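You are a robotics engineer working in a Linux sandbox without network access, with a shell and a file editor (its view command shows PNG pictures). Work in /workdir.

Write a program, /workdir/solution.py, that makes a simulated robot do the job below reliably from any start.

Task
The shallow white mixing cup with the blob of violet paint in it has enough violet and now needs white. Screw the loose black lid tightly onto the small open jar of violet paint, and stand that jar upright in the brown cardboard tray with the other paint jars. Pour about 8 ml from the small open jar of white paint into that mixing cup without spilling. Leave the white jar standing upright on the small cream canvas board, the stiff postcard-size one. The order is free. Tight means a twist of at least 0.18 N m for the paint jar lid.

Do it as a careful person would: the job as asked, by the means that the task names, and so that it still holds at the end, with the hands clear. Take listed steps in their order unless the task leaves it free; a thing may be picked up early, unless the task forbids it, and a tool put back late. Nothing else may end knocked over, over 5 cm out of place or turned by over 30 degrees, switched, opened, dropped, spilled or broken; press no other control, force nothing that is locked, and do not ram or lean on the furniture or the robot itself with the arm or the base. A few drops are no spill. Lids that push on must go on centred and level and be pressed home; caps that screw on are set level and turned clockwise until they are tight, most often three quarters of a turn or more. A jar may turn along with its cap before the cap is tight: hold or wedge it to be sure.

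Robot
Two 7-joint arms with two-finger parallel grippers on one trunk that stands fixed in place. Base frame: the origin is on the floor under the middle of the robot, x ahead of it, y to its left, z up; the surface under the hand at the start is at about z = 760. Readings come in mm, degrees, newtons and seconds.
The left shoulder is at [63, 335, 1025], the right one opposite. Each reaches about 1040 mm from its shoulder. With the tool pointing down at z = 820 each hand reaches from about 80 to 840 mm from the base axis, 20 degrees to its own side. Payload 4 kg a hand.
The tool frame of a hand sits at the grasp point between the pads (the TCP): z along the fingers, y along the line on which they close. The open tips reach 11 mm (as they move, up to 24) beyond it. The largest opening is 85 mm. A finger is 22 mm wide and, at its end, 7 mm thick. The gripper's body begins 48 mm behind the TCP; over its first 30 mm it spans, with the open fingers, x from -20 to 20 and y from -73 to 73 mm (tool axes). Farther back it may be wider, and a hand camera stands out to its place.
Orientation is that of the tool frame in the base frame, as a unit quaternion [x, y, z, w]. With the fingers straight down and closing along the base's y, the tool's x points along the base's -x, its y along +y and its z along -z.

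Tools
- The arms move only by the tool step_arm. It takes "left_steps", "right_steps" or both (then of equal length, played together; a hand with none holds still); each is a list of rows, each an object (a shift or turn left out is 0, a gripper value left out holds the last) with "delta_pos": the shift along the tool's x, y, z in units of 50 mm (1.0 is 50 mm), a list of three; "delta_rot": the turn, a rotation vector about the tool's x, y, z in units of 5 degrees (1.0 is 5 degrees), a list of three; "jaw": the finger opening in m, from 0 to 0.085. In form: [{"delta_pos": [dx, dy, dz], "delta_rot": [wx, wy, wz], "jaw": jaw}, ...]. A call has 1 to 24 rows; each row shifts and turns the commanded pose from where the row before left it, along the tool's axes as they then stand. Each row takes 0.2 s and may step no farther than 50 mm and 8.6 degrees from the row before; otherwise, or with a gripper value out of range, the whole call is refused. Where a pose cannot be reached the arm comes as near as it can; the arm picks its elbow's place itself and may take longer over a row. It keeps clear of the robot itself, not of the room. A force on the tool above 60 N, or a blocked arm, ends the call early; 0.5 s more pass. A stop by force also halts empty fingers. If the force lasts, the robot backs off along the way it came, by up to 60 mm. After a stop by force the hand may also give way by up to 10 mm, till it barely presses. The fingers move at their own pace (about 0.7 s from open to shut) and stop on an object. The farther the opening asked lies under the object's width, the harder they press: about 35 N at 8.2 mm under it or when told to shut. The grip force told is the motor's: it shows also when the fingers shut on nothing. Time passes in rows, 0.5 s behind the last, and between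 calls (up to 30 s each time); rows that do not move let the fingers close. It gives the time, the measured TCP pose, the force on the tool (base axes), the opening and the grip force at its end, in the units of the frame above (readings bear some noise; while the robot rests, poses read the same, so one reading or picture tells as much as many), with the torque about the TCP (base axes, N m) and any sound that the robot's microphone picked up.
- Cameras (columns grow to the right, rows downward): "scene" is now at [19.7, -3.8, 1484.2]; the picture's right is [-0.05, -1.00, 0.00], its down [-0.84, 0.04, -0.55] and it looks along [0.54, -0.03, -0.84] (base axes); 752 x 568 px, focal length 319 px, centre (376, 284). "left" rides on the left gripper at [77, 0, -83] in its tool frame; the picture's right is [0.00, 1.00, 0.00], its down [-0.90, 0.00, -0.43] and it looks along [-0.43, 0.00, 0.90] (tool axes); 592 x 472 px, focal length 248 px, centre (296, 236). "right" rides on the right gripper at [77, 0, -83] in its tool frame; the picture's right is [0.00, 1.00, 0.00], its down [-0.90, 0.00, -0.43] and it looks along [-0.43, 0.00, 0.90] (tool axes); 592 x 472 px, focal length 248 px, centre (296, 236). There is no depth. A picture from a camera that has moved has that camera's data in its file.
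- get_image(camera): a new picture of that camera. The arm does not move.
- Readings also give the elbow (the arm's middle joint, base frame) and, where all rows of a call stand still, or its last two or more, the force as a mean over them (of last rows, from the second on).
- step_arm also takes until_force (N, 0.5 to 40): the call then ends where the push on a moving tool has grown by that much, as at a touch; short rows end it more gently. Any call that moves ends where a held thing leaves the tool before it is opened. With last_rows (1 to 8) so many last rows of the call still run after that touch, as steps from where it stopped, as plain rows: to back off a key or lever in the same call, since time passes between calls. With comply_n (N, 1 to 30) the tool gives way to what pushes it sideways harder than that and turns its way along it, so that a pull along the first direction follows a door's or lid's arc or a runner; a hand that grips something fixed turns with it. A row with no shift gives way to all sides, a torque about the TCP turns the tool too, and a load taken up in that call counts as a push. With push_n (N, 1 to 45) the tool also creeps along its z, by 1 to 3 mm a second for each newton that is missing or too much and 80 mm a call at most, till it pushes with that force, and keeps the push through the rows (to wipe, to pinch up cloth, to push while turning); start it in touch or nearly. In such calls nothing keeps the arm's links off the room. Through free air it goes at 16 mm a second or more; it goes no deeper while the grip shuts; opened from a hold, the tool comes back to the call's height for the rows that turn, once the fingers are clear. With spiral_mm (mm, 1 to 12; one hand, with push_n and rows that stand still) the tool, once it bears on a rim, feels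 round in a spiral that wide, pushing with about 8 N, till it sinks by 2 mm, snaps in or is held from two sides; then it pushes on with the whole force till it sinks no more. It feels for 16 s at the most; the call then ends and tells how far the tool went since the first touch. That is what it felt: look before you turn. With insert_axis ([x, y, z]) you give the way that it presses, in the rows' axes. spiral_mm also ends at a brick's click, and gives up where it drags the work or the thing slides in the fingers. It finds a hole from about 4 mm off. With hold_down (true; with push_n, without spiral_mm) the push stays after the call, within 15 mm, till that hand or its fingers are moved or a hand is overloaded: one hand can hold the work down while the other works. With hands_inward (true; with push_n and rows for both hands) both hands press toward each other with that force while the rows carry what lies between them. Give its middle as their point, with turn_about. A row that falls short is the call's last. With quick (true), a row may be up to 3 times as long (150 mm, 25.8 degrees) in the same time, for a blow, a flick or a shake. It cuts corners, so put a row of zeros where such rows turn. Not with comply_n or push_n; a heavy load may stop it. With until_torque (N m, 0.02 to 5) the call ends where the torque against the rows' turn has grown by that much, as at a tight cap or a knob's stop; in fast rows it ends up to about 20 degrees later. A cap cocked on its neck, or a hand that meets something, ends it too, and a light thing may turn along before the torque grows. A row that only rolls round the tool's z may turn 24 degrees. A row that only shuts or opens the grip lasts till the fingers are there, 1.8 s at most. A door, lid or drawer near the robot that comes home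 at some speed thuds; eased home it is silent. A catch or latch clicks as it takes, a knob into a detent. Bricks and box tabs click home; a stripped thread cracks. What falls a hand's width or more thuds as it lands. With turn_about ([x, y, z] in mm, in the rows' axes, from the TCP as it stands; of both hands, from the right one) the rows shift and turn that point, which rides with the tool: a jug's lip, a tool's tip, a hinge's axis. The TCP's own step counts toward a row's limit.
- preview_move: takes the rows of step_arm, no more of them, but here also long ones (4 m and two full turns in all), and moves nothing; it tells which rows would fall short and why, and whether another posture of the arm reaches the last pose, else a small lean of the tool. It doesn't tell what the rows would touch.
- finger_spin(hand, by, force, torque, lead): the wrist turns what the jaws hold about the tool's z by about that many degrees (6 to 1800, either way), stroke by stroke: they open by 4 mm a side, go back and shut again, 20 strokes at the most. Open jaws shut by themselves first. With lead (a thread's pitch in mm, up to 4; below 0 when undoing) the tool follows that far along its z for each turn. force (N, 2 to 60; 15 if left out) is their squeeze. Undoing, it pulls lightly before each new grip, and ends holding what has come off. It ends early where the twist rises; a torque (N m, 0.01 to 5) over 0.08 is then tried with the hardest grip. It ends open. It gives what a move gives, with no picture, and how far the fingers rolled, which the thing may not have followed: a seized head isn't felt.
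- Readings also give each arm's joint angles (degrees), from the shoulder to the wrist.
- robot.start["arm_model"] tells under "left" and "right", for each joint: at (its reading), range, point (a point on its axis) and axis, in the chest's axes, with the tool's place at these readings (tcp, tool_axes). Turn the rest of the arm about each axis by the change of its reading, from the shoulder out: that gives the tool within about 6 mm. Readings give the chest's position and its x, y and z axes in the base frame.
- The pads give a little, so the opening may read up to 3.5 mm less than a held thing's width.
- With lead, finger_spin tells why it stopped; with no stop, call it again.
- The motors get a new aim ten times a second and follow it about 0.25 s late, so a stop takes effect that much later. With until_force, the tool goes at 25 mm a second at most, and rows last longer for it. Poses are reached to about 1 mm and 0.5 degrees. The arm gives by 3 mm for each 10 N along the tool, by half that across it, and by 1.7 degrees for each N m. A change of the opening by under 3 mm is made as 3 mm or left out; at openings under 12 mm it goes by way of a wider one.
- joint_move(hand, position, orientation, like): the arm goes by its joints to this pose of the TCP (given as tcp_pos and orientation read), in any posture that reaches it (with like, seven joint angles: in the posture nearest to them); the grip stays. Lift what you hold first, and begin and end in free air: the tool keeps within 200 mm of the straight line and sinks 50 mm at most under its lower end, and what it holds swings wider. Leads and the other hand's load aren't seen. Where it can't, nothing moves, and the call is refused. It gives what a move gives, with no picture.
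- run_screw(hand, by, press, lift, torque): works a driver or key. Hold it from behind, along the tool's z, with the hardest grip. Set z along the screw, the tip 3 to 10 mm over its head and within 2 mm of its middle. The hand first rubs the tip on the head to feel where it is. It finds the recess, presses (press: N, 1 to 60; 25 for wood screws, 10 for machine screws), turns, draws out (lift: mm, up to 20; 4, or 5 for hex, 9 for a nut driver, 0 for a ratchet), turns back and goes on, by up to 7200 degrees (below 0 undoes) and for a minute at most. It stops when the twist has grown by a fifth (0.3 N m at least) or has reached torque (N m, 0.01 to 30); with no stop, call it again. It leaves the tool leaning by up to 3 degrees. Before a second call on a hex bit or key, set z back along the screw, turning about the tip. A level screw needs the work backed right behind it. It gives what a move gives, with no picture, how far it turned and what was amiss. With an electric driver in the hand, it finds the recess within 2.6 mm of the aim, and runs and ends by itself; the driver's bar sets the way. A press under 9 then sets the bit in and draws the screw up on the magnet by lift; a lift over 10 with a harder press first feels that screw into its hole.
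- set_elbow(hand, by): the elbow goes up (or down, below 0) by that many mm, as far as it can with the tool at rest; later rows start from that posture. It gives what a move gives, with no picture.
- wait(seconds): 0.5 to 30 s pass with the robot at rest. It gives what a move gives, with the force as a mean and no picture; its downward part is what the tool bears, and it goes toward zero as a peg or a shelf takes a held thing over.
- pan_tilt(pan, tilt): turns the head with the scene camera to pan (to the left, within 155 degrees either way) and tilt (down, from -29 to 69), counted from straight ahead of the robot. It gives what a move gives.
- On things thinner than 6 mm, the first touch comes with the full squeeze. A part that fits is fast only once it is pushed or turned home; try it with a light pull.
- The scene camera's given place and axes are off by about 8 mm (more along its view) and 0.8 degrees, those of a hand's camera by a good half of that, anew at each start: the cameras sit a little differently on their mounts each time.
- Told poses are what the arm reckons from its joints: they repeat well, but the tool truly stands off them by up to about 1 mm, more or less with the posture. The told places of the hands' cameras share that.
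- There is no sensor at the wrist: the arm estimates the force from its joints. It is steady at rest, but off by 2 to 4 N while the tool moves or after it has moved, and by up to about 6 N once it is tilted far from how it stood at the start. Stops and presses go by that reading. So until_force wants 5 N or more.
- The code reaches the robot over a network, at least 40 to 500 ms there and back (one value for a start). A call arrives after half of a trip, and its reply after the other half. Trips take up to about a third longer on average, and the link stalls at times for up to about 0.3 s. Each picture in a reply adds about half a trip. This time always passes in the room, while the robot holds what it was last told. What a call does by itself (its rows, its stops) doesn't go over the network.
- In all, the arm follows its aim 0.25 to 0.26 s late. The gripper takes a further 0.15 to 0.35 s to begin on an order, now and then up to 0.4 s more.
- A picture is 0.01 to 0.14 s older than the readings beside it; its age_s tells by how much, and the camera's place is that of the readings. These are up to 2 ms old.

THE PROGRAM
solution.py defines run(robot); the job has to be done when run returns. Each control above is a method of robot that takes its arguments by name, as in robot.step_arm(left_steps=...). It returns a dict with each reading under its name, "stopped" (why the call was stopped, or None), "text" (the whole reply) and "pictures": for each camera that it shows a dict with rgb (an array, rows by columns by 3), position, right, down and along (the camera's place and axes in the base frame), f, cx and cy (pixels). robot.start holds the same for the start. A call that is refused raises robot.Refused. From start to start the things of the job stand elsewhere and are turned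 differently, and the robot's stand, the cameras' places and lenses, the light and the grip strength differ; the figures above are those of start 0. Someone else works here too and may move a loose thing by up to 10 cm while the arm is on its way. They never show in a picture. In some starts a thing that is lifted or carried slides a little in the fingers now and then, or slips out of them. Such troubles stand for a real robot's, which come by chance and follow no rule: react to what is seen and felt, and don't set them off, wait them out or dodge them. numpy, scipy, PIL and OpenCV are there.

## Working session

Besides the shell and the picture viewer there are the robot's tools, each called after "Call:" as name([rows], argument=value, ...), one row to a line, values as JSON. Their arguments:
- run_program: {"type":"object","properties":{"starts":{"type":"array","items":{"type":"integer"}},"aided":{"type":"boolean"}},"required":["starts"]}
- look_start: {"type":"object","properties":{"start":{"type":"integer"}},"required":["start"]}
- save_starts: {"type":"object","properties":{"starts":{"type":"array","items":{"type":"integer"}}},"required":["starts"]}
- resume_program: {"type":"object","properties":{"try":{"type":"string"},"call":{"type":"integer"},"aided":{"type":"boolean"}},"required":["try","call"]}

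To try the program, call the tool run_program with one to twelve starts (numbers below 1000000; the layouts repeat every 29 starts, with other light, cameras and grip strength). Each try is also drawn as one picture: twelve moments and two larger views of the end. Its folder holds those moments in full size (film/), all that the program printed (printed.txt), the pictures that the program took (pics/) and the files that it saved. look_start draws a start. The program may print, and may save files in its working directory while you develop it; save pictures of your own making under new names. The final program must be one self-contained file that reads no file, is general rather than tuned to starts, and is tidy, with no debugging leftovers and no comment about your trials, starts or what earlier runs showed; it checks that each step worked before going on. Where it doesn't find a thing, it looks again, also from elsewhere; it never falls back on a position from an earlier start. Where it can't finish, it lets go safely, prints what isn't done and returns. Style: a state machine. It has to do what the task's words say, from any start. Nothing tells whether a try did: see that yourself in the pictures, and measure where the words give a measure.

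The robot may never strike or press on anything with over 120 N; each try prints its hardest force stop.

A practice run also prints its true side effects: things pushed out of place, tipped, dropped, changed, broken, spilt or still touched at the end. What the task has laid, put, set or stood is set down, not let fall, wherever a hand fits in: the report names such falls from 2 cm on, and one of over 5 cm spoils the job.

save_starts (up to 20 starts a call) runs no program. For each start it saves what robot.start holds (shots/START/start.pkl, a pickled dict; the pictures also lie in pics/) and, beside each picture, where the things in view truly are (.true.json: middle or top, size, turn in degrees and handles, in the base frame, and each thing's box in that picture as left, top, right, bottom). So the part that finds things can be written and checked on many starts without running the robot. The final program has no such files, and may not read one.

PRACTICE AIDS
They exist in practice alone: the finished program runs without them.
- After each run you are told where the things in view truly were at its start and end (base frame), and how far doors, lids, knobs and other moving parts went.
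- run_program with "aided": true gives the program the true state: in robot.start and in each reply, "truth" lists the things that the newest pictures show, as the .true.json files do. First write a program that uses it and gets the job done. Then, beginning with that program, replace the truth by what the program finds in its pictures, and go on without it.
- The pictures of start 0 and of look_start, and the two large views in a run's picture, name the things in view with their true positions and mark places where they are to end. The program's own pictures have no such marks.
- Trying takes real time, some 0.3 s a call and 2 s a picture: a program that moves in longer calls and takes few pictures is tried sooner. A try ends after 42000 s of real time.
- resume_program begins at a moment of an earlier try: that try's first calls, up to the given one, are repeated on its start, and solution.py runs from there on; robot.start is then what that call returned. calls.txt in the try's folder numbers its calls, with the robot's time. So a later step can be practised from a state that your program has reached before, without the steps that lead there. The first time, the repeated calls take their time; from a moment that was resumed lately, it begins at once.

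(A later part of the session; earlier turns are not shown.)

```bash
cd /workdir && cat src/f_job.py
```

```text
# ------------------------------------------------------------------------------- the job

HOLD_GRIP = make_grip(66.0, 14.8, 17.5, 50.0)
SHIFT_GRIPS = [make_grip(45.0, 19.0, 13.5, 50.0), make_grip(60.0, 18.0, 13.5, 50.0)]
LID_GRIP = make_grip(0.0, 0.0, tip_depth(29.0) + 2.5, 45.0)
LID_SIDE_GRIP = make_grip(55.0, 15.8, 14.4, 45.0)
LID_EDGE_GRIP = make_grip(55.0, 14.5, 19.3, 38.0)
STOW_GRIPS = [make_grip(45.0, 26.0, 15.0, 44.0), make_grip(52.0, 30.0, 15.0, 44.0),
              make_grip(58.0, 39.0, 16.5, 44.0)]
POUR_GRIPS = [make_grip(62.0, 18.0, 13.5, 50.0), make_grip(52.0, 18.0, 13.5, 50.0)]
FLOORS = {"tray": 2.0, "board": 4.0}

SURVEY = np.array([(377, 200, 287, 180, 0), (540, 230, 270, 90, 0), (730, 150, 250, 0, 22)], float)
SURVEY_SHIFTS = np.array([(0, 0, 0, 0, 0), (40, -40, -30, -20, 0), (-20, 70, 20, 15, 0)], float)
SPOTS = grid((340, -200), (640, 260), 20.0).reshape(-1, 2)  # where a thing may be set aside
PARKING = np.array([380.0, 500.0])
STAGE = 40.0  # how far a thing is carried low between two looks at it
MIRROR = {"left": np.ones(5), "right": np.array([1, -1, 1, -1, 1.0])}

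CAPPING_REACH = 675.0  # how far from its shoulder the left hand works fingers-down
OVER_MOUTH = 96.0  # height of the lid from which the jar's mouth shows beside it
STROKE = 56.0  # the turn of one stroke on the lid; more would meet the hand that holds the jar
STROKE_TIPS = 35.0  # height of the fingertips in these strokes
STOP_TORQUE = 0.42  # N m; well over what is asked, since the reading is noisy
FIRM_TWIST = 0.24  # N m; what counts as tight where the fingers slip before that stop
LEAST_TURN = 180.0  # a lid that sticks sooner sits cocked

WANTED_ML = 8.0
LIP = (12.0, 38.0)  # ahead of the jar's foot, and above it
VIEW_TILT = 60.0  # nothing runs out yet, and the camera sees the cup's whole floor
# Dips of a jar with the usual fill: the ml poured in all after each, its tilt, and its seconds.
DIPS = np.array([(3.35, 78, 2), (5.35, 86, 2), (6.9, 94, 2), (8.2, 102, 2), (8.7, 110, 2),
                 (9.3, 112, 8)])
CRISP_ML = 4.5  # a larger pool has a film round it, and may measure more than it is

STEPS = {"tight": "screwing the lid tight", "stowed": "standing the violet jar in the tray",
         "poured": "pouring 8 ml of white paint", "placed": "standing the white jar on the board"}
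MOST_SETBACKS = 7  # for each of the two jars


def pouring(cup, azimuth, tilt, grip):
    """Stances that keep the tilted jar's lip over the middle of the cup."""
    sin, cos = np.sin(np.radians(tilt)), np.cos(np.radians(tilt))
    forward = 5.0 - LIP[0] * cos - LIP[1] * sin
    height = 48.0 + LIP[0] * sin - cos * np.where(cos < 0, LIP[1], 5.0)
    spot = cup + heading(azimuth)[..., :2] * forward[..., None]
    return stances(spot, height, azimuth, grip.lean - tilt)


class Job:
    """The state machine: each state is a method that gives the next state."""

    def __init__(self, robot):
        self.body = Body(robot)
        self.known = {}
        self.clutter = np.zeros(CELLS.shape[:2])
        self.paper = np.zeros(CELLS.shape[:2], bool)
        self.tray_jars = np.zeros((0, 2))
        self.other_jars = np.inf
        self.done = set()
        self.part = "violet"
        self.setbacks = Counter()
        self.surveys = 0
        self.hand = None
        self.holder_azimuth = 0.0
        self.lid_turn = 0.0
        self.must_shift = False
        self.failed_sides = []
        self.dipped = 0.0
        self.surplus = 0.0

    def run(self):
        state = self.survey
        while state:
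            try:
                state = state()
            except (Setback, ValueError) as setback:
                print(f"Setback: {setback}.")
                self.setbacks[self.part] += 1
                left = 3 * MOST_SETBACKS - sum(self.setbacks.values())
                state = self.recover if left > 0 else self.finish if left == 0 else None
        self.report()

    def report(self):
        missing = [text for step, text in STEPS.items() if step not in self.done]
        print("Not done: " + ", ".join(missing) + "." if missing else "The job is done.")

    # What the program knows of the table.

    def heights(self, without=()):
        heights = self.clutter.copy()

        def stamp(region, height):
            heights[region] = np.maximum(heights[region], height)

        for kind, place in self.known.items():
            if kind in without:
                continue
            beyond = beyond_edge(kind, place, CELLS)
            if kind == "tray":
                stamp(abs(beyond + 2) < 4, BOXES[kind][2])
                for lid in place[:2] + self.tray_jars @ box_axes(place):
                    stamp(length(CELLS - lid) < 15, 42.0)
            else:
                stamp(beyond < 1, BOXES[kind][2] if kind in BOXES else ROUND[kind][-1, 1])
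        return heights

    def planner(self, hand, without=()):
        body, other = self.body, OTHER[hand]
        heights = self.heights(without)
        place, axes = body.pose(other)
        if body.holds[other]:
            for ball in hand_balls(body.width(other)):
                centre = place + axes @ ball[:3]
                under = length(CELLS - centre[:2]) < ball[3]
                top = 20 * np.ceil((centre[2] + ball[3] - TABLE) / 20)
                heights[under] = np.maximum(heights[under], top)
        limbs = np.vstack([body.arms[other].balls(body.posture(other)), place - 50 * axes[:, 2]])
        return Planner(body.arms[hand], body.posture(hand), Room(heights), limbs)

    def grip_stop(self, kind, grip):
        """A stop at a thing, rather not from a side where taking it has just failed."""
        stop = around(self.known[kind], 0.0, grip.lean)
        apart = abs((AZIMUTHS[:, None] - self.failed_sides + 180) % 360 - 180)
        return stop._replace(costs=stop.costs + (apart < 15).sum(1))

    def choose(self, hands, kind, grips, stops_for):
        """The best hand and plan to take a thing up and go on through the stops for its grip."""
        options = []
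        for hand in hands:
            planner = self.planner(hand, without=[kind, "board"])
            for grip in grips:
                plan = planner.plan([self.grip_stop(kind, grip)] + stops_for(grip), grip, kind)
                options += [(hand, plan)] if plan else []
                if plan and plan.cost < 3:
                    break
        if not options:
            raise Setback(f"there is no clear way to handle the {NAMES[kind]}")
        return min(options, key=lambda option: option[1].cost)

    def onward(self, hand, stops):
        """The best plan for a hand to go on with what it holds."""
        body, kind = self.body, self.body.holds[hand]
        planner = self.planner(hand, without=[kind, "board"])
        plan = planner.plan(stops, body.grip[hand], kind, body.stance(hand))
        if not plan:
            raise Setback(f"there is no clear way on with the {NAMES[kind]}")
        return plan

    def sight(self, view, target=None):
        """Look for a thing once more; True if it, or another thing in view, has been moved."""
        moved = False
        for kind, before in self.known.items():
            footprint = CELLS[beyond_edge(kind, before, CELLS) < -7]
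            gone = view.share("bare", footprint).mean() > (0.06 if kind in BOXES else 0.4)
            if kind in self.body.holds.values() or not (gone or kind == target):
                continue
            place = find([view], kind, self.known, before, 135.0)
            if place is None:
                raise Setback(f"the {NAMES[kind]} is not where it was")
            place[2:] -= 180 * np.round((place[2:] - before[2:]) / 180)
            far = length(place[:2] - before[:2]) + 1.5 * length(place[2:] - before[2:]) > 12
            if far or kind in ROUND:
                self.known[kind] = place
            moved |= far
        return moved

    def spot_costs(self, kind, near):
        """What speaks against setting a thing aside on each of the spots."""
        room = Room(self.heights(without=[kind])).distance(at_height(SPOTS, 0))
        on_paper = grown(self.paper, 9)[cell_of(SPOTS)]
        return penalty(room - 16, 45) + length(SPOTS - near[:2]) / 200 + on_paper

    # Moves that several states share.

    def go_near(self, hand, stance, leeway):
        """Take the empty hand to a stance, give or take that azimuth; False if it can't go."""
        turns = np.arange(-leeway, leeway + 1, 15.0)
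        ways = stance + np.outer(turns, (0, 0, 0, 1, 0))
        plan = self.planner(hand).plan([Stop(ways[:, None], abs(turns) / leeway)], BARE)
        if plan:
            self.body.enter(hand, plan)
        return bool(plan)

    def park(self, hand):
        """Take a hand out of the other one's way."""
        body, spot = self.body, PARKING * MIRROR[hand][:2]
        body.withdraw(hand)
        if length(body.pose(hand)[0][:2] - spot) > 20:
            self.go_near(hand, stances(spot, 270.0, body.stance(hand)[3], 0.0), 180.0)

    def take(self, hand, kind, plan):
        """Grip a thing as planned; False if it has been moved and needs a new plan."""
        body, aim = self.body, plan.ways[0][0].copy()
        over = ROUND[kind][-1, 1] + 8
        self.failed_sides.append(aim[3])
        body.enter(hand, plan)
        body.set_opening(hand, plan.grip.opening)
        for _ in range(2):
            if self.sight(body.view(hand), kind):
                body.withdraw(hand)
                return False
            aim[:2] = self.known[kind]
            body.settle(hand, raised(aim, over), 1.0)
        if body.touch(hand, aim, 5.0) and body.stance(hand)[2] > 3.5:
            raise Setback(f"the fingers met something beside the {NAMES[kind]}")
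        body.settle(hand, aim)
        self.close_on(hand, kind)
        self.failed_sides.clear()
        return True

    def close_on(self, hand, kind):
        self.body.set_opening(hand, 0.0)
        if not 27 < self.body.width(hand) < 34:
            raise Setback(f"the fingers did not get hold of the {NAMES[kind]}")
        self.body.holds[hand] = kind
        self.body.note_grip(hand)

    def carry(self, hand, stance, height):
        """Take what the hand holds up to that height, and across to above the stance.

        A low way is taken in stages, since a jar that has slid would drag paper along.
        """
        body, here = self.body, self.body.stance(hand)
        if height > here[2] + 2:
            body.move(hand, raised(here, height - here[2]), pace=12.0)
            body.check_grip(hand)
        end = raised(stance, height - stance[2])
        start = stances(here, height, end[3] + (here[3] - end[3] + 180) % 360 - 180, here[4])
        stages = 1 + int(length(end[:2] - start[:2]) / STAGE) * (height < CARRY_HEIGHTS[2])
        for stage in np.linspace(start, end, stages + 1)[1:]:
            body.move(hand, stage, pace=24.0, turn=6.0)
            body.check_grip(hand)

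    def lower(self, hand, stance, leeway=25.0):
        """Lower what the hand holds until it stands, up to the leeway sooner if it has slid."""
        body, kind = self.body, self.body.holds[hand]
        body.settle(hand, raised(stance, body.stance(hand)[2] - stance[2]), 1.5)
        high = body.stance(hand)[2] > stance[2] + 18
        touched = (high and body.touch(hand, raised(stance, 12), 4.0)
                   or body.touch(hand, raised(stance, -12), 1.5))
        if not touched or body.stance(hand)[2] > stance[2] + leeway:
            self.clutter[length(CELLS - stance[:2]) < 15] = CLUTTER_LEVELS[2]
            raise Setback(f"the {NAMES[kind]} did not come to stand where it should")

    def put(self, hand, stance, leeway=25.0):
        """Set down what the hand holds, and leave it."""
        body = self.body
        self.lower(hand, stance, leeway)
        self.known[body.holds[hand]] = body.stance(hand)[:2]
        body.let_go(hand, body.grip[hand].opening)
        body.withdraw(hand)

    def deliver(self, hand, target, stop_for):
        """Carry what the hand holds over a target, following that if it is moved; the way on."""
        grip = self.body.grip[hand]
        for _ in range(4):
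            plan = self.onward(hand, [lookout(self.known[target], grip), stop_for(grip)])
            planned_for = self.known[target]
            self.carry(hand, plan.ways[0][0], plan.heights[0])
            if self.sight(self.body.view(hand), target):
                continue
            way = plan.ways[1] + np.r_[self.known[target][:2] - planned_for[:2], 0, 0, 0]
            self.carry(hand, way[0], plan.heights[1])
            if not self.sight(self.body.view(hand)):
                return way
        raise Setback(f"the {NAMES[target]} does not stay in its place")

    # States: looking, deciding, and starting afresh.

    def survey(self):
        """Photograph the table with each hand in turn, from other places each time."""
        body, views = self.body, []
        for hand in HANDS:
            body.withdraw(hand)
            body.set_opening(hand, BARE.opening)
        for hand in HANDS:
            self.park(OTHER[hand])
            poses = (SURVEY + SURVEY_SHIFTS[self.surveys % len(SURVEY_SHIFTS)]) * MIRROR[hand]
            photos = [body.photograph(hand) for pose in poses if self.go_near(hand, pose, 15.0)]
            if not self.surveys:
                pictures = [body.robot.start["pictures"][hand]] + [photo[0] for photo in photos]
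                body.mount[hand] = calibrate_mount(pictures, body.told_mount[hand])
            views += [body.view(hand, photo) for photo in photos]
        self.surveys += 1
        if not views:
            raise Setback("the arms cannot look over the table")
        self.take_stock(views)
        return self.decide

    def take_stock(self, views):
        """Find the things of the job, and see whether a jar already stands where it is to end."""
        known, before = {}, self.known
        for kind in ("tray", "cup", "board", "violet", "white", "capped", "lid", "upturned"):
            uncapped = "tight" not in self.done and "capped" not in known
            wanted = {"violet": uncapped, "lid": uncapped,
                      "upturned": uncapped and "lid" not in known,
                      "capped": "violet" not in known and "stowed" not in self.done}
            place = find(views, kind, known) if wanted.get(kind, True) else None
            if place is not None:
                known[kind] = place
        self.known = known
        self.clutter, self.paper = clutter_heights(views, known)
        if "tray" in known:
            self.tray_jars = jars_in_tray(views, known["tray"])
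            one_more = "capped" not in known and len(self.tray_jars) > self.other_jars
            if "tight" not in self.done:
                self.other_jars = len(self.tray_jars)
            elif one_more or "capped" in before and self.in_tray(self.tray_jars, before["capped"]):
                self.done.add("stowed")
        if "dipped" in self.done and self.on_board():
            self.done.add("placed")
< truncated lines 313-359 >
...lf.put(hand, below, 22.0)

    def recover(self):
        """Put down what is held, clear the hands, and look again."""
        body = self.body
        for hand in HANDS:
            if body.holds[hand] and body.stance(hand)[2] > 2.5:
                self.set_aside(hand)
            body.let_go(hand, max(body.width(hand), 44.0))
            body.withdraw(hand)
        return self.survey

    def finish(self):
        """Leave the hands clear; what one still holds is lowered until it meets something."""
        body = self.body
        for hand in HANDS:
            if body.holds[hand]:
                here = body.stance(hand)
                body.touch(hand, stances(here, -12.0, here[3], body.grip[hand].lean), 2.0)
                body.let_go(hand, body.grip[hand].opening)
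            body.withdraw(hand)

    # States: the lid and the violet jar.

    def spare_reach(self, spots):
        """How much farther than these spots the left hand could work on the lid."""
        return CAPPING_REACH - length(spots - self.body.arms["left"].points[1, :2])

    def move_lid(self, kind, leans):
        """Take the lid from the side to where the left hand reaches well; the hand and stance."""
        costs = self.spot_costs(kind, self.known[kind]) + penalty(self.spare_reach(SPOTS) - 30, 40)
        if "violet" in self.known:
            costs = costs + penalty(length(SPOTS - self.known["violet"]), 160)
        for hand in HANDS:
            self.park(hand)
        while True:
            hand, plan = self.choose(HANDS, kind, [LID_SIDE_GRIP],
                                     lambda _: [around(SPOTS, 0.0, leans, costs)])
            if self.take(hand, kind, plan):
                self.carry(hand, plan.ways[1][0], plan.heights[1])
                return hand, plan.ways[1][0]

    def bring_lid_near(self):
        """Move the lid if the left hand cannot take it from above where it lies."""
        self.park("right")
        plan = self.planner("left", ["lid"]).plan([around(self.known["lid"], 0.0, 0.0)], LID_GRIP)
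        if not plan or plan.cost > 5:
            self.put(*self.move_lid("lid", [LID_SIDE_GRIP.lean]))
        return self.hold_jar

    def turn_lid_over(self):
        """Tip the upturned lid onto its edge, take it anew, and tip it onto its open side."""
        body, lean, (radius, thick) = self.body, LID_SIDE_GRIP.lean, LID.max(0)
        hand, stance = self.move_lid("upturned", [lean, lean - 90])
        tipped_stance = stance - (0, 0, 0, 0, 90)
        body.move(hand, raised(stance, 20))
        body.grip[hand] = tipped(LID_SIDE_GRIP, thick / 2, radius)
        body.move(hand, raised(tipped_stance, 15))
        self.lower(hand, tipped_stance - (0, 0, 0, 0, 4))
        stance[:2] = body.stance(hand)[:2]
        body.let_go(hand, LID_EDGE_GRIP.opening)
        body.move(hand, raised(tipped_stance, 12), pace=6.0)
        body.grip[hand] = LID_EDGE_GRIP
        body.move(hand, raised(stance, 12))
        body.settle(hand, stance)
        self.close_on(hand, "lid")
        body.move(hand, raised(stance, 15), pace=8.0)
        body.grip[hand] = tipped(LID_EDGE_GRIP, radius, thick / 2)
        body.move(hand, raised(tipped_stance, 20))
        del self.known["upturned"]
        self.put(hand, tipped_stance)
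        self.sight(body.view(hand), "lid")
        return self.decide

    def hold_costs(self, spots, room):
        """What speaks against holding the jar at each of these spots while it is capped."""
        pose = pose_of(stances(spots[:, None], 0.0, AZIMUTHS[17:31], HOLD_GRIP.lean), HOLD_GRIP)
        reach = length(pose[0] - WRIST * pose[1][..., 2] - self.body.arms["right"].points[1])
        costs = (penalty(room.clearance(pose, hand_balls(HOLD_GRIP.opening)), 18)
                 + penalty(np.minimum(reach - 290, 720 - reach), 40)).min(1)
        return np.where(self.spare_reach(spots) > 0, costs, np.inf)

    def hold_jar(self):
        kind = "capped" if "capped" in self.known else "violet"
        self.park("left")
        planner = self.planner("right", without=[kind])
        stop = self.grip_stop(kind, HOLD_GRIP)
        sideways = np.where(abs(AZIMUTHS - 55) < 75, stop.costs, np.inf)
        plan = planner.plan([stop._replace(costs=sideways)], HOLD_GRIP)
        cramped = self.hold_costs(self.known[kind][None], planner.room)[0] > 1
        if self.must_shift or cramped or not plan:
            return self.shift_jar
        if not self.take("right", kind, plan):
            return self.hold_jar
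        self.holder_azimuth = plan.ways[0][0, 3]
        return self.take_lid if kind == "violet" else self.reach_for_lid

    def shift_jar(self):
        """Stand the jar where both hands have room to work on it."""
        kind = "capped" if "capped" in self.known else "violet"
        costs = (self.spot_costs(kind, self.known[kind])
                 + self.hold_costs(SPOTS, Room(self.heights(without=[kind])))
                 + penalty(self.spare_reach(SPOTS), 30)
                 + penalty(length(SPOTS - self.known[kind]), 40))
        _, plan = self.choose(["right"], kind, SHIFT_GRIPS,
                              lambda grip: [around(SPOTS, 0.0, grip.lean, costs)])
        if self.take("right", kind, plan):
            self.carry("right", plan.ways[1][0], plan.heights[1])
            self.put("right", plan.ways[1][0])
            self.must_shift = False
        return self.hold_jar

    def stroke_stop(self, height):
        azimuths = self.holder_azimuth + np.array([0.5, -0.5]) * STROKE
        return Stop(stances(self.body.stance("right"), height, azimuths, 0.0)[None], np.zeros(1))

    def take_lid(self):
        """Take the lid from above, and bring it low over the table to the jar."""
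        body, jar = self.body, self.known["violet"]
        beside = jar + 70 * heading(azimuth_of(self.known["lid"] - jar))[:2]
        self.must_shift = True
        _, plan = self.choose(["left"], "lid", [LID_GRIP],
                              lambda grip: [low_over(beside, grip), self.stroke_stop(OVER_MOUTH)])
        self.must_shift = False
        if not self.take("left", "lid", plan):
            return self.take_lid
        body.shift_foot("left", -body.stance("left")[2] * UP)
        for way, height in zip(plan.ways[1:], plan.heights[1:]):
            self.carry("left", way[0], height)
        return self.seat_lid

    def seat_lid(self):
        """Line the lid up with the jar's mouth by eye, and feel it home over the neck."""
        body, rim = self.body, JAR[-1, 1]
        for _ in range(6):
            above = self.stroke_stop(OVER_MOUTH).ways[0, 0]
            body.settle("left", above)
            view, (place, axes) = body.view_of_load("left")
            foot = place + axes @ body.grip["left"].foot
            body.shift_foot("left", np.r_[lid_in_hand(view, foot, axes) - foot[:2], 0])
            aim = stances(mouth_of_jar(view, above[:2]), rim, above[3], 0.0)
            body.settle("left", raised(aim, 7), 0.5)
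            body.touch("left", raised(aim, -6), 1.0)
            first = body.stance("left")
            body.play("left", [{}, {}], push_n=8.0, spiral_mm=4.0)
            here = body.stance("left")
            if here[2] < max(first[2] - 3.5, rim - 4.3) and length(here[:2] - aim[:2]) < 6:
                self.lid_turn = 0.0
                return self.screw_lid
            body.shift_foot("left", np.clip(rim - first[2], -6, 4) * UP)
            body.move("left", raised(body.stance("left"), 12), pace=5.0)
        raise Setback("the lid does not go over the jar's neck")

    def reach_for_lid(self):
        """Bring the left hand to a lid that is on the jar but not known to be tight."""
        body = self.body
        plan = self.planner("left").plan([self.stroke_stop(OVER_MOUTH)], LID_GRIP)
        if not plan:
            self.must_shift = True
            raise Setback("the left hand cannot get at the lid")
        body.enter("left", plan)
        body.set_opening("left", LID_GRIP.opening)
        aim = self.stroke_stop(STROKE_TIPS - 4).ways[0, 0]
        body.settle("left", raised(aim, 20))
        if body.touch("left", aim, 3.0):
            raise Setback("the fingers met something beside the lid")
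        body.set_opening("left", 0.0)
        return self.screw_lid

    def twist(self):
        """The torque about the vertical between the two hands."""
        left, right = (self.body.reading(hand, "ft_torque")[2] for hand in HANDS)
        return (left - right) / 2

    def stroke(self, centre, turn, **options):
        """Turn the lid clockwise by so much and let it go; True if that met a firm twist."""
        body = self.body
        if body.width("left") > 34:
            start = stances(centre, STROKE_TIPS, self.holder_azimuth + turn / 2, 0.0)
            body.settle("left", start, 1.2)
            body.set_opening("left", 0.0)
        if not 27 < body.width("left") < 32:
            raise Setback("the fingers have lost the lid")
        start = body.stance("left")
        rows = body.rows("left", start - (0, 0, 0, turn, 0), 20.0, 4.1)
        stopped = body.play("left", rows, **options)
        self.lid_turn += (start[3] - body.stance("left")[3] + 180) % 360 - 180
        body.call("wait", seconds=0.5)
        loaded, gripped = self.twist(), body.width("left") > 27
        body.set_opening("left", 38.0)
        return gripped and (stopped or loaded - self.twist() > FIRM_TWIST)

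    def screw_lid(self):
        """Turn the lid stroke by stroke until three strokes running end against a firm twist."""
        body, grip, centre = self.body, self.body.grip["left"], self.body.stance("left")
        body.holds["left"] = None
        self.known.pop("lid", None)
        body.grip["left"] = grip._replace(foot=np.r_[grip.foot[:2], tip_depth(29.0)])
        firm = [self.stroke(centre, STROKE, until_torque=STOP_TORQUE, push_n=5.0)]
        while sum(firm[-3:]) < 3:
            if len(firm) == 20:
                raise Setback("the lid does not get tight")
            firm.append(self.stroke(centre, STROKE, until_torque=STOP_TORQUE))
        if self.lid_turn < LEAST_TURN:
            while self.lid_turn > -STROKE / 2:
                self.stroke(centre, -STROKE)
            raise Setback("the lid sat cocked and has been turned back")
        self.done.add("tight")
        self.known.pop("violet", None)
        self.known["capped"] = body.stance("right")[:2]
        body.withdraw("left")
        body.let_go("right", HOLD_GRIP.opening)
        body.withdraw("right")
        return self.decide

    def tray_stop(self, grip):
        tray = self.known["tray"]
        spots = grid(tray[:2] - 110, tray[:2] + 110, 5.0).reshape(-1, 2)
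        spots = spots[beyond_edge("tray", tray, spots) < -18]
        room = Room(self.heights(without=["capped"])).distance(at_height(spots, 5))
        return around(spots, FLOORS["tray"], grip.lean, penalty(room - 15.5, 25))

    def take_capped(self):
        for hand in HANDS:
            self.park(hand)
        self.hand, plan = self.choose(HANDS, "capped", STOW_GRIPS, lambda grip: [
            lookout(self.known["tray"], grip), self.tray_stop(grip)])
        return self.stow_capped if self.take(self.hand, "capped", plan) else self.take_capped

    def stow_capped(self):
        self.put(self.hand, self.deliver(self.hand, "tray", self.tray_stop)[0], 12.0)
        jars = jars_in_tray([self.body.view(self.hand)], self.known["tray"])
        if not self.in_tray(jars, self.known["capped"]):
            raise Setback("the violet jar is not seen standing in the tray")
        tray, spot = self.known["tray"], self.known.pop("capped")
        self.tray_jars = np.vstack([self.tray_jars, (spot - tray[:2]) @ box_axes(tray).T])
        self.done.add("stowed")
        return self.decide

    # States: the white jar.

    def cup_stop(self, grip):
        """A stop beside the cup that rises, tips the jar over the cup, and comes back."""
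        cup, heights = self.known["cup"], CARRY_HEIGHTS[:3, None]
        beside = cup - 74 * heading(AZIMUTHS)[:, :2]
        ways = np.zeros((len(heights), len(AZIMUTHS), 5, 5))
        ways[:, :, 0] = stances(beside, heights, AZIMUTHS, grip.lean)
        ways[:, :, 1] = stances(beside, 50.0, AZIMUTHS, grip.lean - 15)
        ways[:, :, 2:] = pouring(cup, AZIMUTHS[:, None], np.array([VIEW_TILT, 90.0, 112.0]), grip)
        ways = ways.reshape(-1, 5, 5)
        return Stop(np.hstack([ways, ways[:, -2::-1]]), ways[:, 0, 2] / 60)

    def board_stop(self, grip):
        return around(self.known["board"][:2], FLOORS["board"], grip.lean)

    def take_white(self):
        for hand in HANDS:
            self.park(hand)

        def stops(grip):
            to_board = [lookout(self.known["board"], grip), self.board_stop(grip)]
            if "dipped" in self.done:
                return to_board
            return [lookout(self.known["cup"], grip), self.cup_stop(grip)] + to_board

        self.hand, plan = self.choose(HANDS, "white", POUR_GRIPS, stops)
        if not self.take(self.hand, "white", plan):
            return self.take_white
        return self.place_white if "dipped" in self.done else self.pour

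    def pour(self):
        """Dip the jar ever deeper; the pool tells how much more or less than usual runs out."""
        body, hand = self.body, self.hand
        way = self.deliver(hand, "cup", self.cup_stop)

        def tilted(tilt):
            return pouring(self.known["cup"], way[0, 3], np.array(tilt), body.grip[hand])

        body.move(hand, way[1:3], 15.0, 6.0)
        view = body.view(hand)
        for usual in DIPS[:, 0]:
            usual = min(usual, WANTED_ML - self.surplus)
            if usual < self.dipped + 0.25:
                continue
            if self.sight(view):
                raise Setback("something has been moved during the pour")
            tilt, seconds = (np.interp(usual, DIPS[:, 0], column) for column in DIPS.T[1:])
            body.play(hand, body.rows(hand, tilted(tilt), 15.0, 5.0) + [{}] * int(5 * seconds))
            self.dipped = usual
            body.move(hand, tilted(VIEW_TILT), 15.0, 5.0)
            body.call("wait", seconds=1.0)
            view = body.view(hand)
            seen = pool_volume(view, self.known["cup"])
            if seen < max(CRISP_ML, usual + self.surplus - 1.5):
                self.surplus = seen - usual
        self.done.add("dipped")
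        if abs(self.dipped + self.surplus - WANTED_ML) < 1:
            self.done.add("poured")
        body.move(hand, way[-2], 15.0, 6.0)
        body.touch(hand, way[-1], 6.0)
        body.note_grip(hand)
        return self.place_white

    def place_white(self):
        self.put(self.hand, self.deliver(self.hand, "board", self.board_stop)[0])
        self.sight(self.body.view(self.hand), "white")
        if not self.on_board():
            raise Setback("the white jar is not seen standing on the board")
        self.done.add("placed")
        return self.decide


def run(robot):
    Job(robot).run()
```

```bash
cd /workdir && cat src/c_arm.py src/d_plan.py src/e_body.py
```

```text
# ---------------------------------------------------------------------------- kinematics

class Arm:
    """One arm's kinematics, for whole arrays of postures (joint angles in radians)."""

    def __init__(self, start, hand):
        model = start["arm_model"][hand]
        origin, chest = np.array(start["chest position"]), np.array(start["chest axes"])
        self.zero = np.radians(model["at"])
        self.low, self.high = np.radians(model["range"]).T
        self.points = origin + np.array(model["point"]) @ chest
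        axes = np.array(model["axis"]) @ chest
        self.axes = axes / length(axes)[:, None]
        self.tcp = origin + np.array(model["tcp"]) @ chest
        self.tool = Rotation.from_matrix((np.array(model["tool_axes"]) @ chest).T).as_matrix()

    def forward(self, posture):
        """The tool's pose, and a point and the axis of each joint."""
        turn = np.broadcast_to(np.eye(3), posture.shape[:-1] + (3, 3))
        shift = np.zeros(posture.shape[:-1] + (3,))
        points, axes = [], []
        for k, (point, axis) in enumerate(zip(self.points, self.axes)):
            points.append(turn @ point + shift)
            axes.append(turn @ axis)
            angle = (posture[..., k] - self.zero[k])[..., None, None]
            cross = np.cross(np.eye(3), axis)
            turn = turn @ (np.eye(3) + np.sin(angle) * cross + (1 - np.cos(angle)) * cross @ cross)
            shift = points[-1] - turn @ point
        return (turn @ self.tcp + shift, turn @ self.tool), np.stack(points, -2), np.stack(axes, -2)

    def toward(self, posture, pose, free=1.0):
        """One least-motion step toward a pose, as the robot's rows take it."""
        (place, tool), points, axes = self.forward(posture)
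        twist = np.cross(tool, pose[1], axis=-2).sum(-1) / 2
        miss = np.concatenate([(pose[0] - place) / 1000, twist], -1)
        rates = np.concatenate([np.cross(axes, (place[:, None] - points) / 1000), axes], -1)
        rates = rates * np.reshape(free, (-1, 1))
        square = np.swapaxes(rates, 1, 2) @ rates + 2e-5 * np.eye(6)
        step = (rates @ np.linalg.solve(square, miss[..., None]))[..., 0]
        return posture + step / np.maximum(abs(step).max(1, keepdims=True) / 0.6, 1)

    def miss(self, posture, pose):
        """How far the tool is from a pose, with a turn counted at a lever of 150 mm."""
        place, tool = self.forward(posture)[0]
        return length(place - pose[0]) + 150 * length(tool - pose[1]).max(-1)

    def postures(self, pose):
        """Postures with the elbow up that reach each of these poses, and their pose's index."""
        swivels = np.radians([-75, -50, -25, 0, 25, 50, 75])
        index = np.repeat(np.arange(len(pose[0])), len(swivels))
        posture = np.tile(np.radians([0, 35, 0, 90, 0, 50, 0]), (len(index), 1))
        posture[:, 2] = np.tile(swivels, len(pose[0]))
        wrist = pose[0] - WRIST * pose[1][..., 2] - self.points[0]
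        posture[:, 0] = -np.radians(azimuth_of(wrist))[index] - 0.7 * posture[:, 2]
        for flipped in (False, True):
            if flipped:
                twin = posture * (1, 1, 1, 1, 1, -1, 1) + (0, 0, 0, 0, np.pi, 0, np.pi)
                posture, index = np.vstack([posture, twin]), np.tile(index, 2)
            aim = pose[0][index], pose[1][index]
            for _ in range(6 if flipped else 26):
                posture = self.toward(posture, aim, free=(1, 1, 0, 1, 1, 1, 1))
        posture = (posture + np.pi) % (2 * np.pi) - np.pi
        good = (self.miss(posture, aim) < 2) & (self.slack(posture) > 5) & (posture[:, 1] > -0.5)
        return posture[good], index[good]

    def slack(self, posture):
        """Degrees left to the nearest joint limit."""
        return np.degrees(np.minimum(posture - self.low, self.high - posture).min(-1))

    def balls(self, posture):
        """Centres of balls of radius LIMB along the arm, from above the elbow to the gripper."""
        (place, tool), points, _ = self.forward(posture)
        shoulder, elbow, wrist = points[..., 1, :], points[..., 3, :], points[..., 5, :]
        return np.stack([0.3 * shoulder + 0.7 * elbow]
                        + [elbow + share * (wrist - elbow) for share in (0, 0.33, 0.67, 1)]
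                        + [place - back * tool[..., 2] for back in (230, 160)], -2)


# ------------------------------------------------------------------------------ planning

CELL = 5.0
CELLS = grid((-100.0, -750.0), (1150.0, 750.0), CELL)
AZIMUTHS = np.arange(-180.0, 180.0, 10.0)
CARRY_HEIGHTS = np.array([15.0, 35.0, 55.0, 75.0, 105.0, 145.0])
TRAVEL_HEIGHT = 190.0
CLUTTER_LEVELS = np.array([14.0, 24.0, 36.0, 50.0, 70.0, 95.0, 125.0])

# The lean it is taken with, the thing's foot in the tool frame, the opening on the way to it.
Grip = namedtuple("Grip", "lean foot opening")
BARE = Grip(0.0, np.zeros(3), 85.0)
# Ways to work at one place (an array [way, step] of stances), and what speaks against each.
Stop = namedtuple("Stop", "ways costs")
Plan = namedtuple("Plan", "cost grip posture ways heights")


def make_grip(lean, height, depth, opening):
    """A grip whose axis meets the thing's axis at that height, so far beyond the TCP."""
    return Grip(lean, np.array([0, 0, depth]) - height * UP @ tool_axes(0.0, lean), opening)


def tipped(grip, before, after):
    """The grip on a thing tipped forward by a right angle; its middle is so high before, after."""
    middle = grip.foot + before * UP @ tool_axes(0.0, grip.lean)
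    return Grip(grip.lean - 90, middle - after * UP @ tool_axes(0.0, grip.lean - 90), grip.opening)


def stances(xy, height, azimuth, lean):
    x, y = np.moveaxis(np.asarray(xy, float)[..., :2], -1, 0)
    return np.stack(np.broadcast_arrays(x, y, height, azimuth, lean), -1)


def raised(stance, by):
    return stance + np.multiply.outer(by, (0, 0, 1, 0, 0))


def pose_of(stance, grip):
    axes = tool_axes(stance[..., 3], stance[..., 4])
    return stance[..., :3] + TABLE * UP - axes @ grip.foot, axes


def stance_of(pose, grip):
    place, axes = pose
    azimuth = azimuth_of(axes[:, 1]) + 90
    lean = np.degrees(np.arctan2(axes[:, 2] @ heading(azimuth), -axes[2, 2]))
    return np.r_[place + axes @ grip.foot - TABLE * UP, azimuth, lean]


def hovering(stance, grip):
    """The stance above and behind this one from which the arm may travel freely."""
    rise = np.maximum(TABLE + TRAVEL_HEIGHT - pose_of(stance, grip)[0][..., 2], 0)
    above = raised(stance, rise)
    back = 0.4 * rise * np.sin(np.radians(stance[..., 4]))
    above[..., :3] -= back[..., None] * heading(stance[..., 3])
    return above


def around(spots, height, leans, costs=0.0):
    """A stop at any of these spots, from any side, with one lean or several in turn."""
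    ways = stances(np.reshape(spots, (-1, 1, 1, 2)), height, AZIMUTHS[:, None], np.ravel(leans))
    costs = np.broadcast_to(np.reshape(costs, (-1, 1)), ways.shape[:2])
    return Stop(ways.reshape(-1, *ways.shape[2:]), costs.ravel())


def low_over(spots, grip):
    """A stop as low as may be over one spot, or over a spot for each azimuth."""
    ways = stances(spots, CARRY_HEIGHTS[:4, None], AZIMUTHS, grip.lean).reshape(-1, 1, 5)
    return Stop(ways, ways[:, 0, 2] / 60)


def lookout(target, grip):
    """A stop from which the hand's camera sees the target beyond the fingers."""
    return low_over(target[:2] - 140 * heading(AZIMUTHS)[:, :2], grip)


def hand_balls(opening):
    """Balls (x, y, z, radius) in the tool frame that fill the hand and the wrist."""
    tip, half = tip_depth(opening), opening / 2
    side = np.array([(6, half + 4, tip - 6, 6), (-6, half + 4, tip - 6, 6),
                     (4, half + 6, tip - 20, 8), (-4, half + 6, tip - 20, 8),
                     (0, half + 10, tip - 38, 13),
                     (0, half + 18, tip - 56, 18), (0, 50, -68, 22), (-34, 18, -92, 20)])
    middle = [(0, 0, -66, 22), (0, 0, -112, 48), (77, 0, -88, 26)]
    middle += [(0, 0, -back, LIMB - 4) for back in (160, 210, 260, WRIST)]
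    return np.vstack([side, side * (1, -1, 1, 1), middle])


def load_balls(kind, grip):
    """The same for a thing in the hand."""
    up = UP @ tool_axes(0.0, grip.lean)
    radius, top = ROUND[kind][:, 0].max(), ROUND[kind][-1, 1]
    rim = heading(np.arange(0.0, 360.0, 60.0)) @ tool_axes(0.0, grip.lean) * (radius - 6)
    balls = np.c_[grip.foot + rim + 5 * up, np.full(len(rim), 6.0)]
    return np.vstack([balls, np.r_[grip.foot + max(top - 14, 5) * up, min(radius, top / 2)]])


def penalty(margin, enough):
    """Nothing for enough margin, ever more for less, and infinite for next to none."""
    share = np.clip(margin / enough, 0.01, 1)
    return np.where(share > 0.1, 1 / share - 1, np.inf)


def cheapest(costs, traits):
    """Indices, by rising cost, of the best possible choice among those with like traits."""
    order = np.argsort(costs, kind="stable")[:np.isfinite(costs).sum()]
    return order[np.sort(np.unique(np.rint(traits[order]), axis=0, return_index=True)[1])]


def cell_of(xy):
    """Index into arrays like CELLS of the cells that these points lie in."""
    index = np.rint((xy[..., :2] - CELLS[0, 0]) / CELL).astype(int)
    return tuple(np.moveaxis(np.clip(index, 0, np.array(CELLS.shape[:2]) - 1), -1, 0))


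def edge_height(views, region, plain):
    """The first level at which a broad thing's edge no longer hides the plain table behind it."""
    edge = CELLS[region & ~ndimage.binary_erosion(region)]
    for height in CLUTTER_LEVELS:
        bare = []
        for view in views:
            foot = view.behind(edge, height)
            telling = plain[cell_of(foot)] & (view.share("seen", foot) > 0.99)
            bare += list(view.share("bare", foot)[telling & (view.grain(foot) < 3.2)])
        if len(bare) > 10 and np.mean(bare) > 0.6:
            break
    return height


def clutter_heights(views, known):
    """Heights of the things that play no part in the job, and where there is paper.

    A thing may stand wherever no view shows bare table. That tells little of how high a
    broad thing is, so sheets and shallow tubs are judged by their edges.
    """
    def shown(colour, height=0.0):
        return np.max([view.share(colour, CELLS, height) for view in views], 0) > 0.6

    bare = shown("bare")
    top = np.zeros(bare.shape, np.uint8)
    outline_cells = np.argwhere(opened(bare, 5))[:, ::-1].astype(np.int32)
    if len(outline_cells):
        cv2.fillConvexPoly(top, cv2.convexHull(outline_cells), 1)
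    covered = ~grown(top == 0, 7) & ~bare
    pale = covered & grown(shown("pale"), 11)
    broad = opened(pale, 95 / CELL)
    broad = grown(broad, 60 / CELL) & pale
    for kind, place in known.items():
        covered &= beyond_edge(kind, place, CELLS) > 10
    solid = ndimage.binary_opening(covered, np.ones((2, 2)))
    heights = np.zeros(bare.shape)
    for height in CLUTTER_LEVELS:
        heights[solid] = height
        solid &= ~shown("bare", height)
    regions, count = ndimage.label(broad & covered)
    for region in regions == np.arange(1, count + 1)[:, None, None]:
        height = edge_height(views, region, ~grown(~bare, 3))
        heights[region] = np.minimum(heights[region], height + 8 if height > 14 else 0)
    return heights, broad & (heights == 0)


class Room:
    """Distances to everything that stands on or about the table."""

    def __init__(self, heights):
        x, y = np.moveaxis(CELLS, -1, 0)
        heights = np.where((x > 660) & (abs(y) > 360) | (x > 1080), 450.0, heights)
        heights[np.hypot(x, y) < 50] = 800.0
        heights[np.hypot(x - 60, abs(y) - 330) < 55] = 320.0
        levels = np.arange(81, dtype=np.float32)[:, None, None] ** 2 / 8
        self.field = np.full((len(levels),) + heights.shape, np.inf, np.float32)
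        for height in np.unique(heights[heights > 0]):
            lower = (heights < height).astype(np.uint8)
            aside = CELL * cv2.distanceTransform(lower, cv2.DIST_L2, 5)
            above = np.maximum(levels - np.float32(height), 0)
            np.minimum(self.field, np.maximum(aside - 2, 0) ** 2 + above ** 2, out=self.field)
        self.field = np.sqrt(self.field)

    def distance(self, points):
        level = np.sqrt(8 * np.maximum(points[..., 2:] - TABLE, 0))
        index = np.concatenate([level, (points[..., :2] - CELLS[0, 0]) / CELL], -1)
        index = np.clip(np.rint(index).astype(int), 0, np.array(self.field.shape) - 1)
        return self.field[index[..., 0], index[..., 1], index[..., 2]]

    def clearance(self, pose, balls):
        centres = pose[0][..., None, :] + balls[:, :3] @ np.swapaxes(pose[1], -1, -2)
        return (self.distance(centres) - balls[:, 3]).min(-1)


class Planner:
    """Chooses, for one arm, from which side to work at each stop and in which posture."""

    def __init__(self, arm, posture, room, other_arm):
        self.arm, self.posture, self.room, self.other_arm = arm, posture, room, other_arm

    def arm_margins(self, postures):
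        """Slack of the joints, and room around the limbs."""
        balls = self.arm.balls(postures)
        to_room = np.minimum(self.room.distance(balls), balls[..., 2] - TABLE)[:, :4].min(1)
        to_other = length(balls[:, :, None] - self.other_arm).min((1, 2)) - LIMB
        return np.stack([self.arm.slack(postures), np.minimum(to_room, to_other) - LIMB], 1)

    def follow(self, postures, path, grip):
        """Where these postures end after their paths [path, step], and the cost of that."""
        margins, swing = self.arm_margins(postures), 0.0
        for first, last in zip(np.moveaxis(path, 1, 0), np.moveaxis(path, 1, 0)[1:]):
            steps = int(np.ceil(abs((last - first) / (45, 45, 45, 12, 12)).max()))
            for step in range(1, steps + 1):
                pose = pose_of(first + (last - first) * step / steps, grip)
                before, postures = postures, self.arm.toward(self.arm.toward(postures, pose), pose)
                swing = swing + (abs(postures - before).max(1)) ** 2
                margins = np.minimum(margins, self.arm_margins(postures))
                margins[self.arm.miss(postures, pose) > 10] = 0
        return postures, penalty(margins - (4, 0), (22, 70)).sum(1) + 0.3 * swing

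    def entry_cost(self, postures):
        """Cost of going to these postures by the joints."""
        margin = np.inf
        for share in np.linspace(0.15, 1, 8):
            between = self.posture + share * (postures - self.posture)
            hand = self.room.clearance(self.arm.forward(between)[0], hand_balls(85.0))
            margin = np.minimum(margin, np.minimum(hand, self.arm_margins(between)[:, 1]))
        return np.minimum(penalty(margin, 50), 8) + 0.1 * abs(postures - self.posture).sum(1)

    def crossing(self, start, end, grip, balls):
        """The best height to carry at between these stances, and its cost."""
        line = start[:, None] + (end - start)[:, None] * np.linspace(0, 1, 24)[:, None]
        heights = np.maximum(CARRY_HEIGHTS[:, None], np.maximum(start[:, 2], end[:, 2]))
        line[..., 2] = 0
        place, axes = pose_of(line, grip)
        room = [self.room.clearance((place + h[:, None, None] * UP, axes), balls) for h in heights]
        costs = penalty(np.min(room, 2), 18) + heights / 80
        return np.take_along_axis(heights, costs.argmin(0)[None], 0)[0], costs.min(0)

    def plan(self, stops, grip, load=None, start=None):
        """The cheapest way through the stops, or None.

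        From a start stance the hand goes on as it stands; else it comes in by its joints.
        """
        balls = hand_balls(grip.opening)
        if load:
            balls = np.vstack([balls, load_balls(load, grip)])
        postures, ends, costs = self.posture[None], start, np.zeros(1)
        entries, trails = [None], [[]]
        for stop in stops:
            pose = pose_of(stop.ways, grip)
            own = stop.costs + penalty(self.room.clearance(pose, balls).min(1), 18)
            reach = length(pose[0] - WRIST * pose[1][..., 2] - self.arm.points[1])
            own = own + penalty(np.minimum(reach - 255, 742 - reach).min(1), 40)
            usable = cheapest(own, stop.ways[:, 0, 3:4])
            if not len(usable):
                return None
            ways, own = stop.ways[usable], own[usable]
            if ends is None:
                above = hovering(ways[:, 0], grip)
                postures, way = self.arm.postures(pose_of(above, grip))
                entries, trails = list(postures), [[]] * len(way)
                parent, heights = np.arange(len(way)), above[way, 2]
                costs, path = self.entry_cost(postures), np.hstack([above[way, None], ways[way]])
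            else:
                parent, way = np.indices((len(costs), len(ways))).reshape(2, -1)
                first, work = np.reshape(ends, (-1, 5))[parent], ways[way]
                work[..., 3] += 360 * np.round((first[:, 3] - work[:, 0, 3]) / 360)[:, None]
                heights, crossing = self.crossing(first, work[:, 0], grip, balls)
                turn = abs(work[:, 0, 3] - first[:, 3])
                costs = costs[parent] + crossing + np.where(turn < 160, turn / 200, np.inf)
                corners = [first, raised(first, heights - first[:, 2]),
                           raised(work[:, 0], heights - work[:, 0, 2])]
                path = np.hstack([np.stack(corners, 1), work])
            if not len(way):
                return None
            postures, strain = self.follow(postures[parent], path, grip)
            costs = costs + own[way] + strain
            best = cheapest(costs, np.c_[ways[way, 0, 3] / 20, postures[:, 4::2] / 1.5])[:90]
            if not len(best):
                return None
            entries = [entries[parent[k]] for k in best]
            trails = [trails[parent[k]] + [(ways[way[k]], heights[k])] for k in best]
            postures, ends, costs = postures[best], path[best, -1], costs[best]
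        return Plan(costs[0], grip, entries[0], *zip(*trails[0]))


# ----------------------------------------------------------------------------- the robot

def gripper_blocks(opening):
    """Corner points, in the tool frame, of blocks that cover the gripper."""
    def block(x, y, z):
        return np.array(np.meshgrid(x, y, z)).reshape(3, -1).T

    tip, half = tip_depth(opening), opening / 2
    side = [block((-12.5, 12.5), (half - 1, half + 14), (tip + 1, tip - 40)),
            np.vstack([block((-20, 20), (half, half + 33), (tip - 38, tip - 50)),
                       block((-20, 20), (8, 70), (-56,))])]
    return side + [b * (1, -1, 1) for b in side] + [block((-20, 14), (-40, 40), (-47, -60))]


class Body:
    """The robot's controls in terms of stances, and what each hand holds."""

    def __init__(self, robot):
        self.robot = robot
        self.state = robot.start
        self.arms = {hand: Arm(robot.start, hand) for hand in HANDS}
        self.grip = dict.fromkeys(HANDS, BARE)
        self.holds = dict.fromkeys(HANDS)
        self.load_seen = dict.fromkeys(HANDS)
        self.told_mount = {}
        for hand in HANDS:
            place, axes = self.pose(hand)
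            camera = told_camera(robot.start["pictures"][hand])
            self.told_mount[hand] = (camera[0] - place) @ axes, axes.T @ camera[1]
        self.mount = dict(self.told_mount)

    def call(self, control, **arguments):
        try:
            reply = getattr(self.robot, control)(**arguments)
        except self.robot.Refused as refusal:
            raise Setback(f"{control} was refused: {refusal}") from refusal
        if "left_tcp_pos" in reply:
            self.state = reply
        return reply

    def reading(self, hand, name):
        return np.array(self.state[f"{hand}_{name}"], float)

    def pose(self, hand):
        axes = Rotation.from_quat(self.reading(hand, "orientation")).as_matrix()
        return self.reading(hand, "tcp_pos"), axes

    def posture(self, hand):
        return np.radians(self.reading(hand, "joint angles"))

    def stance(self, hand):
        return stance_of(self.pose(hand), self.grip[hand])

    def width(self, hand):
        return float(self.reading(hand, "gripper_width"))

    def play(self, hand, rows, **options):
        """Run rows; True if the stop that the options ask for ended them."""
        for first in range(0, len(rows), 24):
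            stopped = self.call("step_arm", **{f"{hand}_steps": rows[first:first + 24]},
                                **options)["stopped"]
            if self.holds[hand] and self.width(hand) < 21:
                kind, self.holds[hand] = self.holds[hand], None
                raise Setback(f"the {NAMES[kind]} slipped out of the {hand} hand")
            if stopped and not options:
                raise Setback(f"the {hand} hand was stopped: {stopped}")
            if stopped:
                return True
        return False

    def rows(self, hand, path, pace, turn):
        """Rows that take the grip's foot along straight lines through these stances."""
        grip, (place, axes) = self.grip[hand], self.pose(hand)
        rows = []
        for stance in np.reshape(path, (-1, 5)):
            end_place, end_axes = pose_of(stance, grip)
            foot, first_axes = place + axes @ grip.foot, axes
            shift, spin = end_place + end_axes @ grip.foot - foot, turn_between(axes, end_axes)
            count = int(max(length(shift) / pace, np.degrees(length(spin)) / turn)) + 1
            for step in range(1, count + 1):
                next_axes = turned(spin * step / count) @ first_axes
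                next_place = foot + shift * step / count - next_axes @ grip.foot
                rows.append({"delta_pos": ((next_place - place) @ axes / 50).tolist(),
                             "delta_rot": (np.degrees(spin / count) @ axes / 5).tolist()})
                place, axes = next_place, next_axes
        return rows

    def move(self, hand, path, pace=36.0, turn=7.0, **options):
        """Go through the stances; True if a touch that the options ask for ended it."""
        if self.play(hand, self.rows(hand, path, pace, turn), **options):
            return True
        if length(self.stance(hand)[:3] - np.reshape(path, (-1, 5))[-1, :3]) > 14:
            raise Setback(f"the {hand} hand fell short of its aim")
        return False

    def touch(self, hand, stance, pace):
        """Go down toward a stance; True if the hand or its load met something on the way."""
        stopped = self.play(hand, self.rows(hand, stance, pace, 5.0), until_force=7.0)
        return stopped or self.stance(hand)[2] > stance[2] + 3.5

    def settle(self, hand, stance, within=0.6):
        """Go to a stance, and correct what is left once the arm is at rest."""
        self.play(hand, self.rows(hand, stance, 20.0, 5.0) + [{}])
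        for _ in range(3):
            if length(self.stance(hand)[:3] - stance[:3]) < within:
                break
            self.play(hand, self.rows(hand, stance, 20.0, 5.0) + [{}])

    def set_opening(self, hand, opening):
        self.play(hand, [{"jaw": min(opening, BARE.opening) / 1000}, {}])

    def let_go(self, hand, opening):
        self.holds[hand] = None
        self.set_opening(hand, opening)

    def withdraw(self, hand):
        """Rise clear of what stands between the fingers, and on to the height for travel."""
        stance, grip = self.stance(hand), self.grip[hand]
        if self.pose(hand)[0][2] < TABLE + TRAVEL_HEIGHT - 20:
            clear = raised(stance, np.clip(TABLE + 90 - self.pose(hand)[0][2], 0, 45))
            self.play(hand, self.rows(hand, clear, 15.0, 5.0))
            self.play(hand, self.rows(hand, hovering(clear, grip), 36.0, 7.0))

    def enter(self, hand, plan):
        """Go by the joints to where the plan begins."""
        self.grip[hand] = plan.grip
        place, axes = pose_of(hovering(plan.ways[0][0], plan.grip), plan.grip)
        reply = self.call("joint_move", hand=hand, position=place.tolist(),
                          orientation=Rotation.from_matrix(axes).as_quat().tolist(),
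                          like=np.degrees(plan.posture).tolist())
        if reply["stopped"]:
            raise Setback(f"the {hand} arm was stopped: {reply['stopped']}")

    def photograph(self, hand):
        """A picture from a hand's camera, the tool's pose at that time, and what hides things."""
        picture = self.call("get_image", camera=hand)["pictures"][hand]
        camera, mount = told_camera(picture), self.told_mount[hand]
        axes = camera[1] @ mount[1].T
        pose = camera[0] - axes @ mount[0], axes
        hidden = [pose[0] + block @ axes.T for block in gripper_blocks(self.width(hand))]
        if self.holds[hand]:
            grip, corners = self.grip[hand], ROUND[self.holds[hand]]
            rim = heading(np.arange(0.0, 360.0, 30.0)) * (corners[:, 0].max() + 3)
            solid = np.vstack([rim, rim + (corners[-1, 1] + 2) * UP]) @ tool_axes(0.0, grip.lean)
            hidden.append(pose[0] + (grip.foot + solid) @ axes.T)
        place, axes = self.pose(OTHER[hand])
        blocks = gripper_blocks(self.width(OTHER[hand]))
        blocks.append(np.array(np.meshgrid((-45, 45), (-65, 65), (-56, -350))).reshape(3, -1).T)
        return picture, pose, hidden + [place + block @ axes.T for block in blocks]

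    def view(self, hand, photo=None):
        picture, (place, axes), hidden = photo or self.photograph(hand)
        mount = self.mount[hand]
        return View(picture, (place + axes @ mount[0], axes @ mount[1]), hidden)

    def view_of_load(self, hand):
        """A view with nothing masked out, and the tool's pose in it."""
        picture, pose, _ = self.photograph(hand)
        return self.view(hand, (picture, pose, [])), pose

    def shift_foot(self, hand, shift):
        """Note that the held thing's foot lies so far (base axes) from where it was thought."""
        grip = self.grip[hand]
        self.grip[hand] = grip._replace(foot=grip.foot + shift @ self.pose(hand)[1])

    def note_grip(self, hand):
        self.load_seen[hand] = self.view_of_load(hand)

    def check_grip(self, hand):
        """Make sure that a jar in the hand sits as it did when it was last seen."""
        kind, grip, before = self.holds[hand], self.grip[hand], self.load_seen[hand]
        if kind in ("lid", "upturned"):
            return
        self.note_grip(hand)
        by_neck = self.width(hand) < 27
        sunk = 30.0 if by_neck else sinking(before, self.load_seen[hand], kind, grip)
        if sunk > 7:
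            self.shift_foot(hand, -np.clip(self.stance(hand)[2], 0, sunk) * UP)
            raise Setback(f"the {NAMES[kind]} has slid in the {hand} hand")
```

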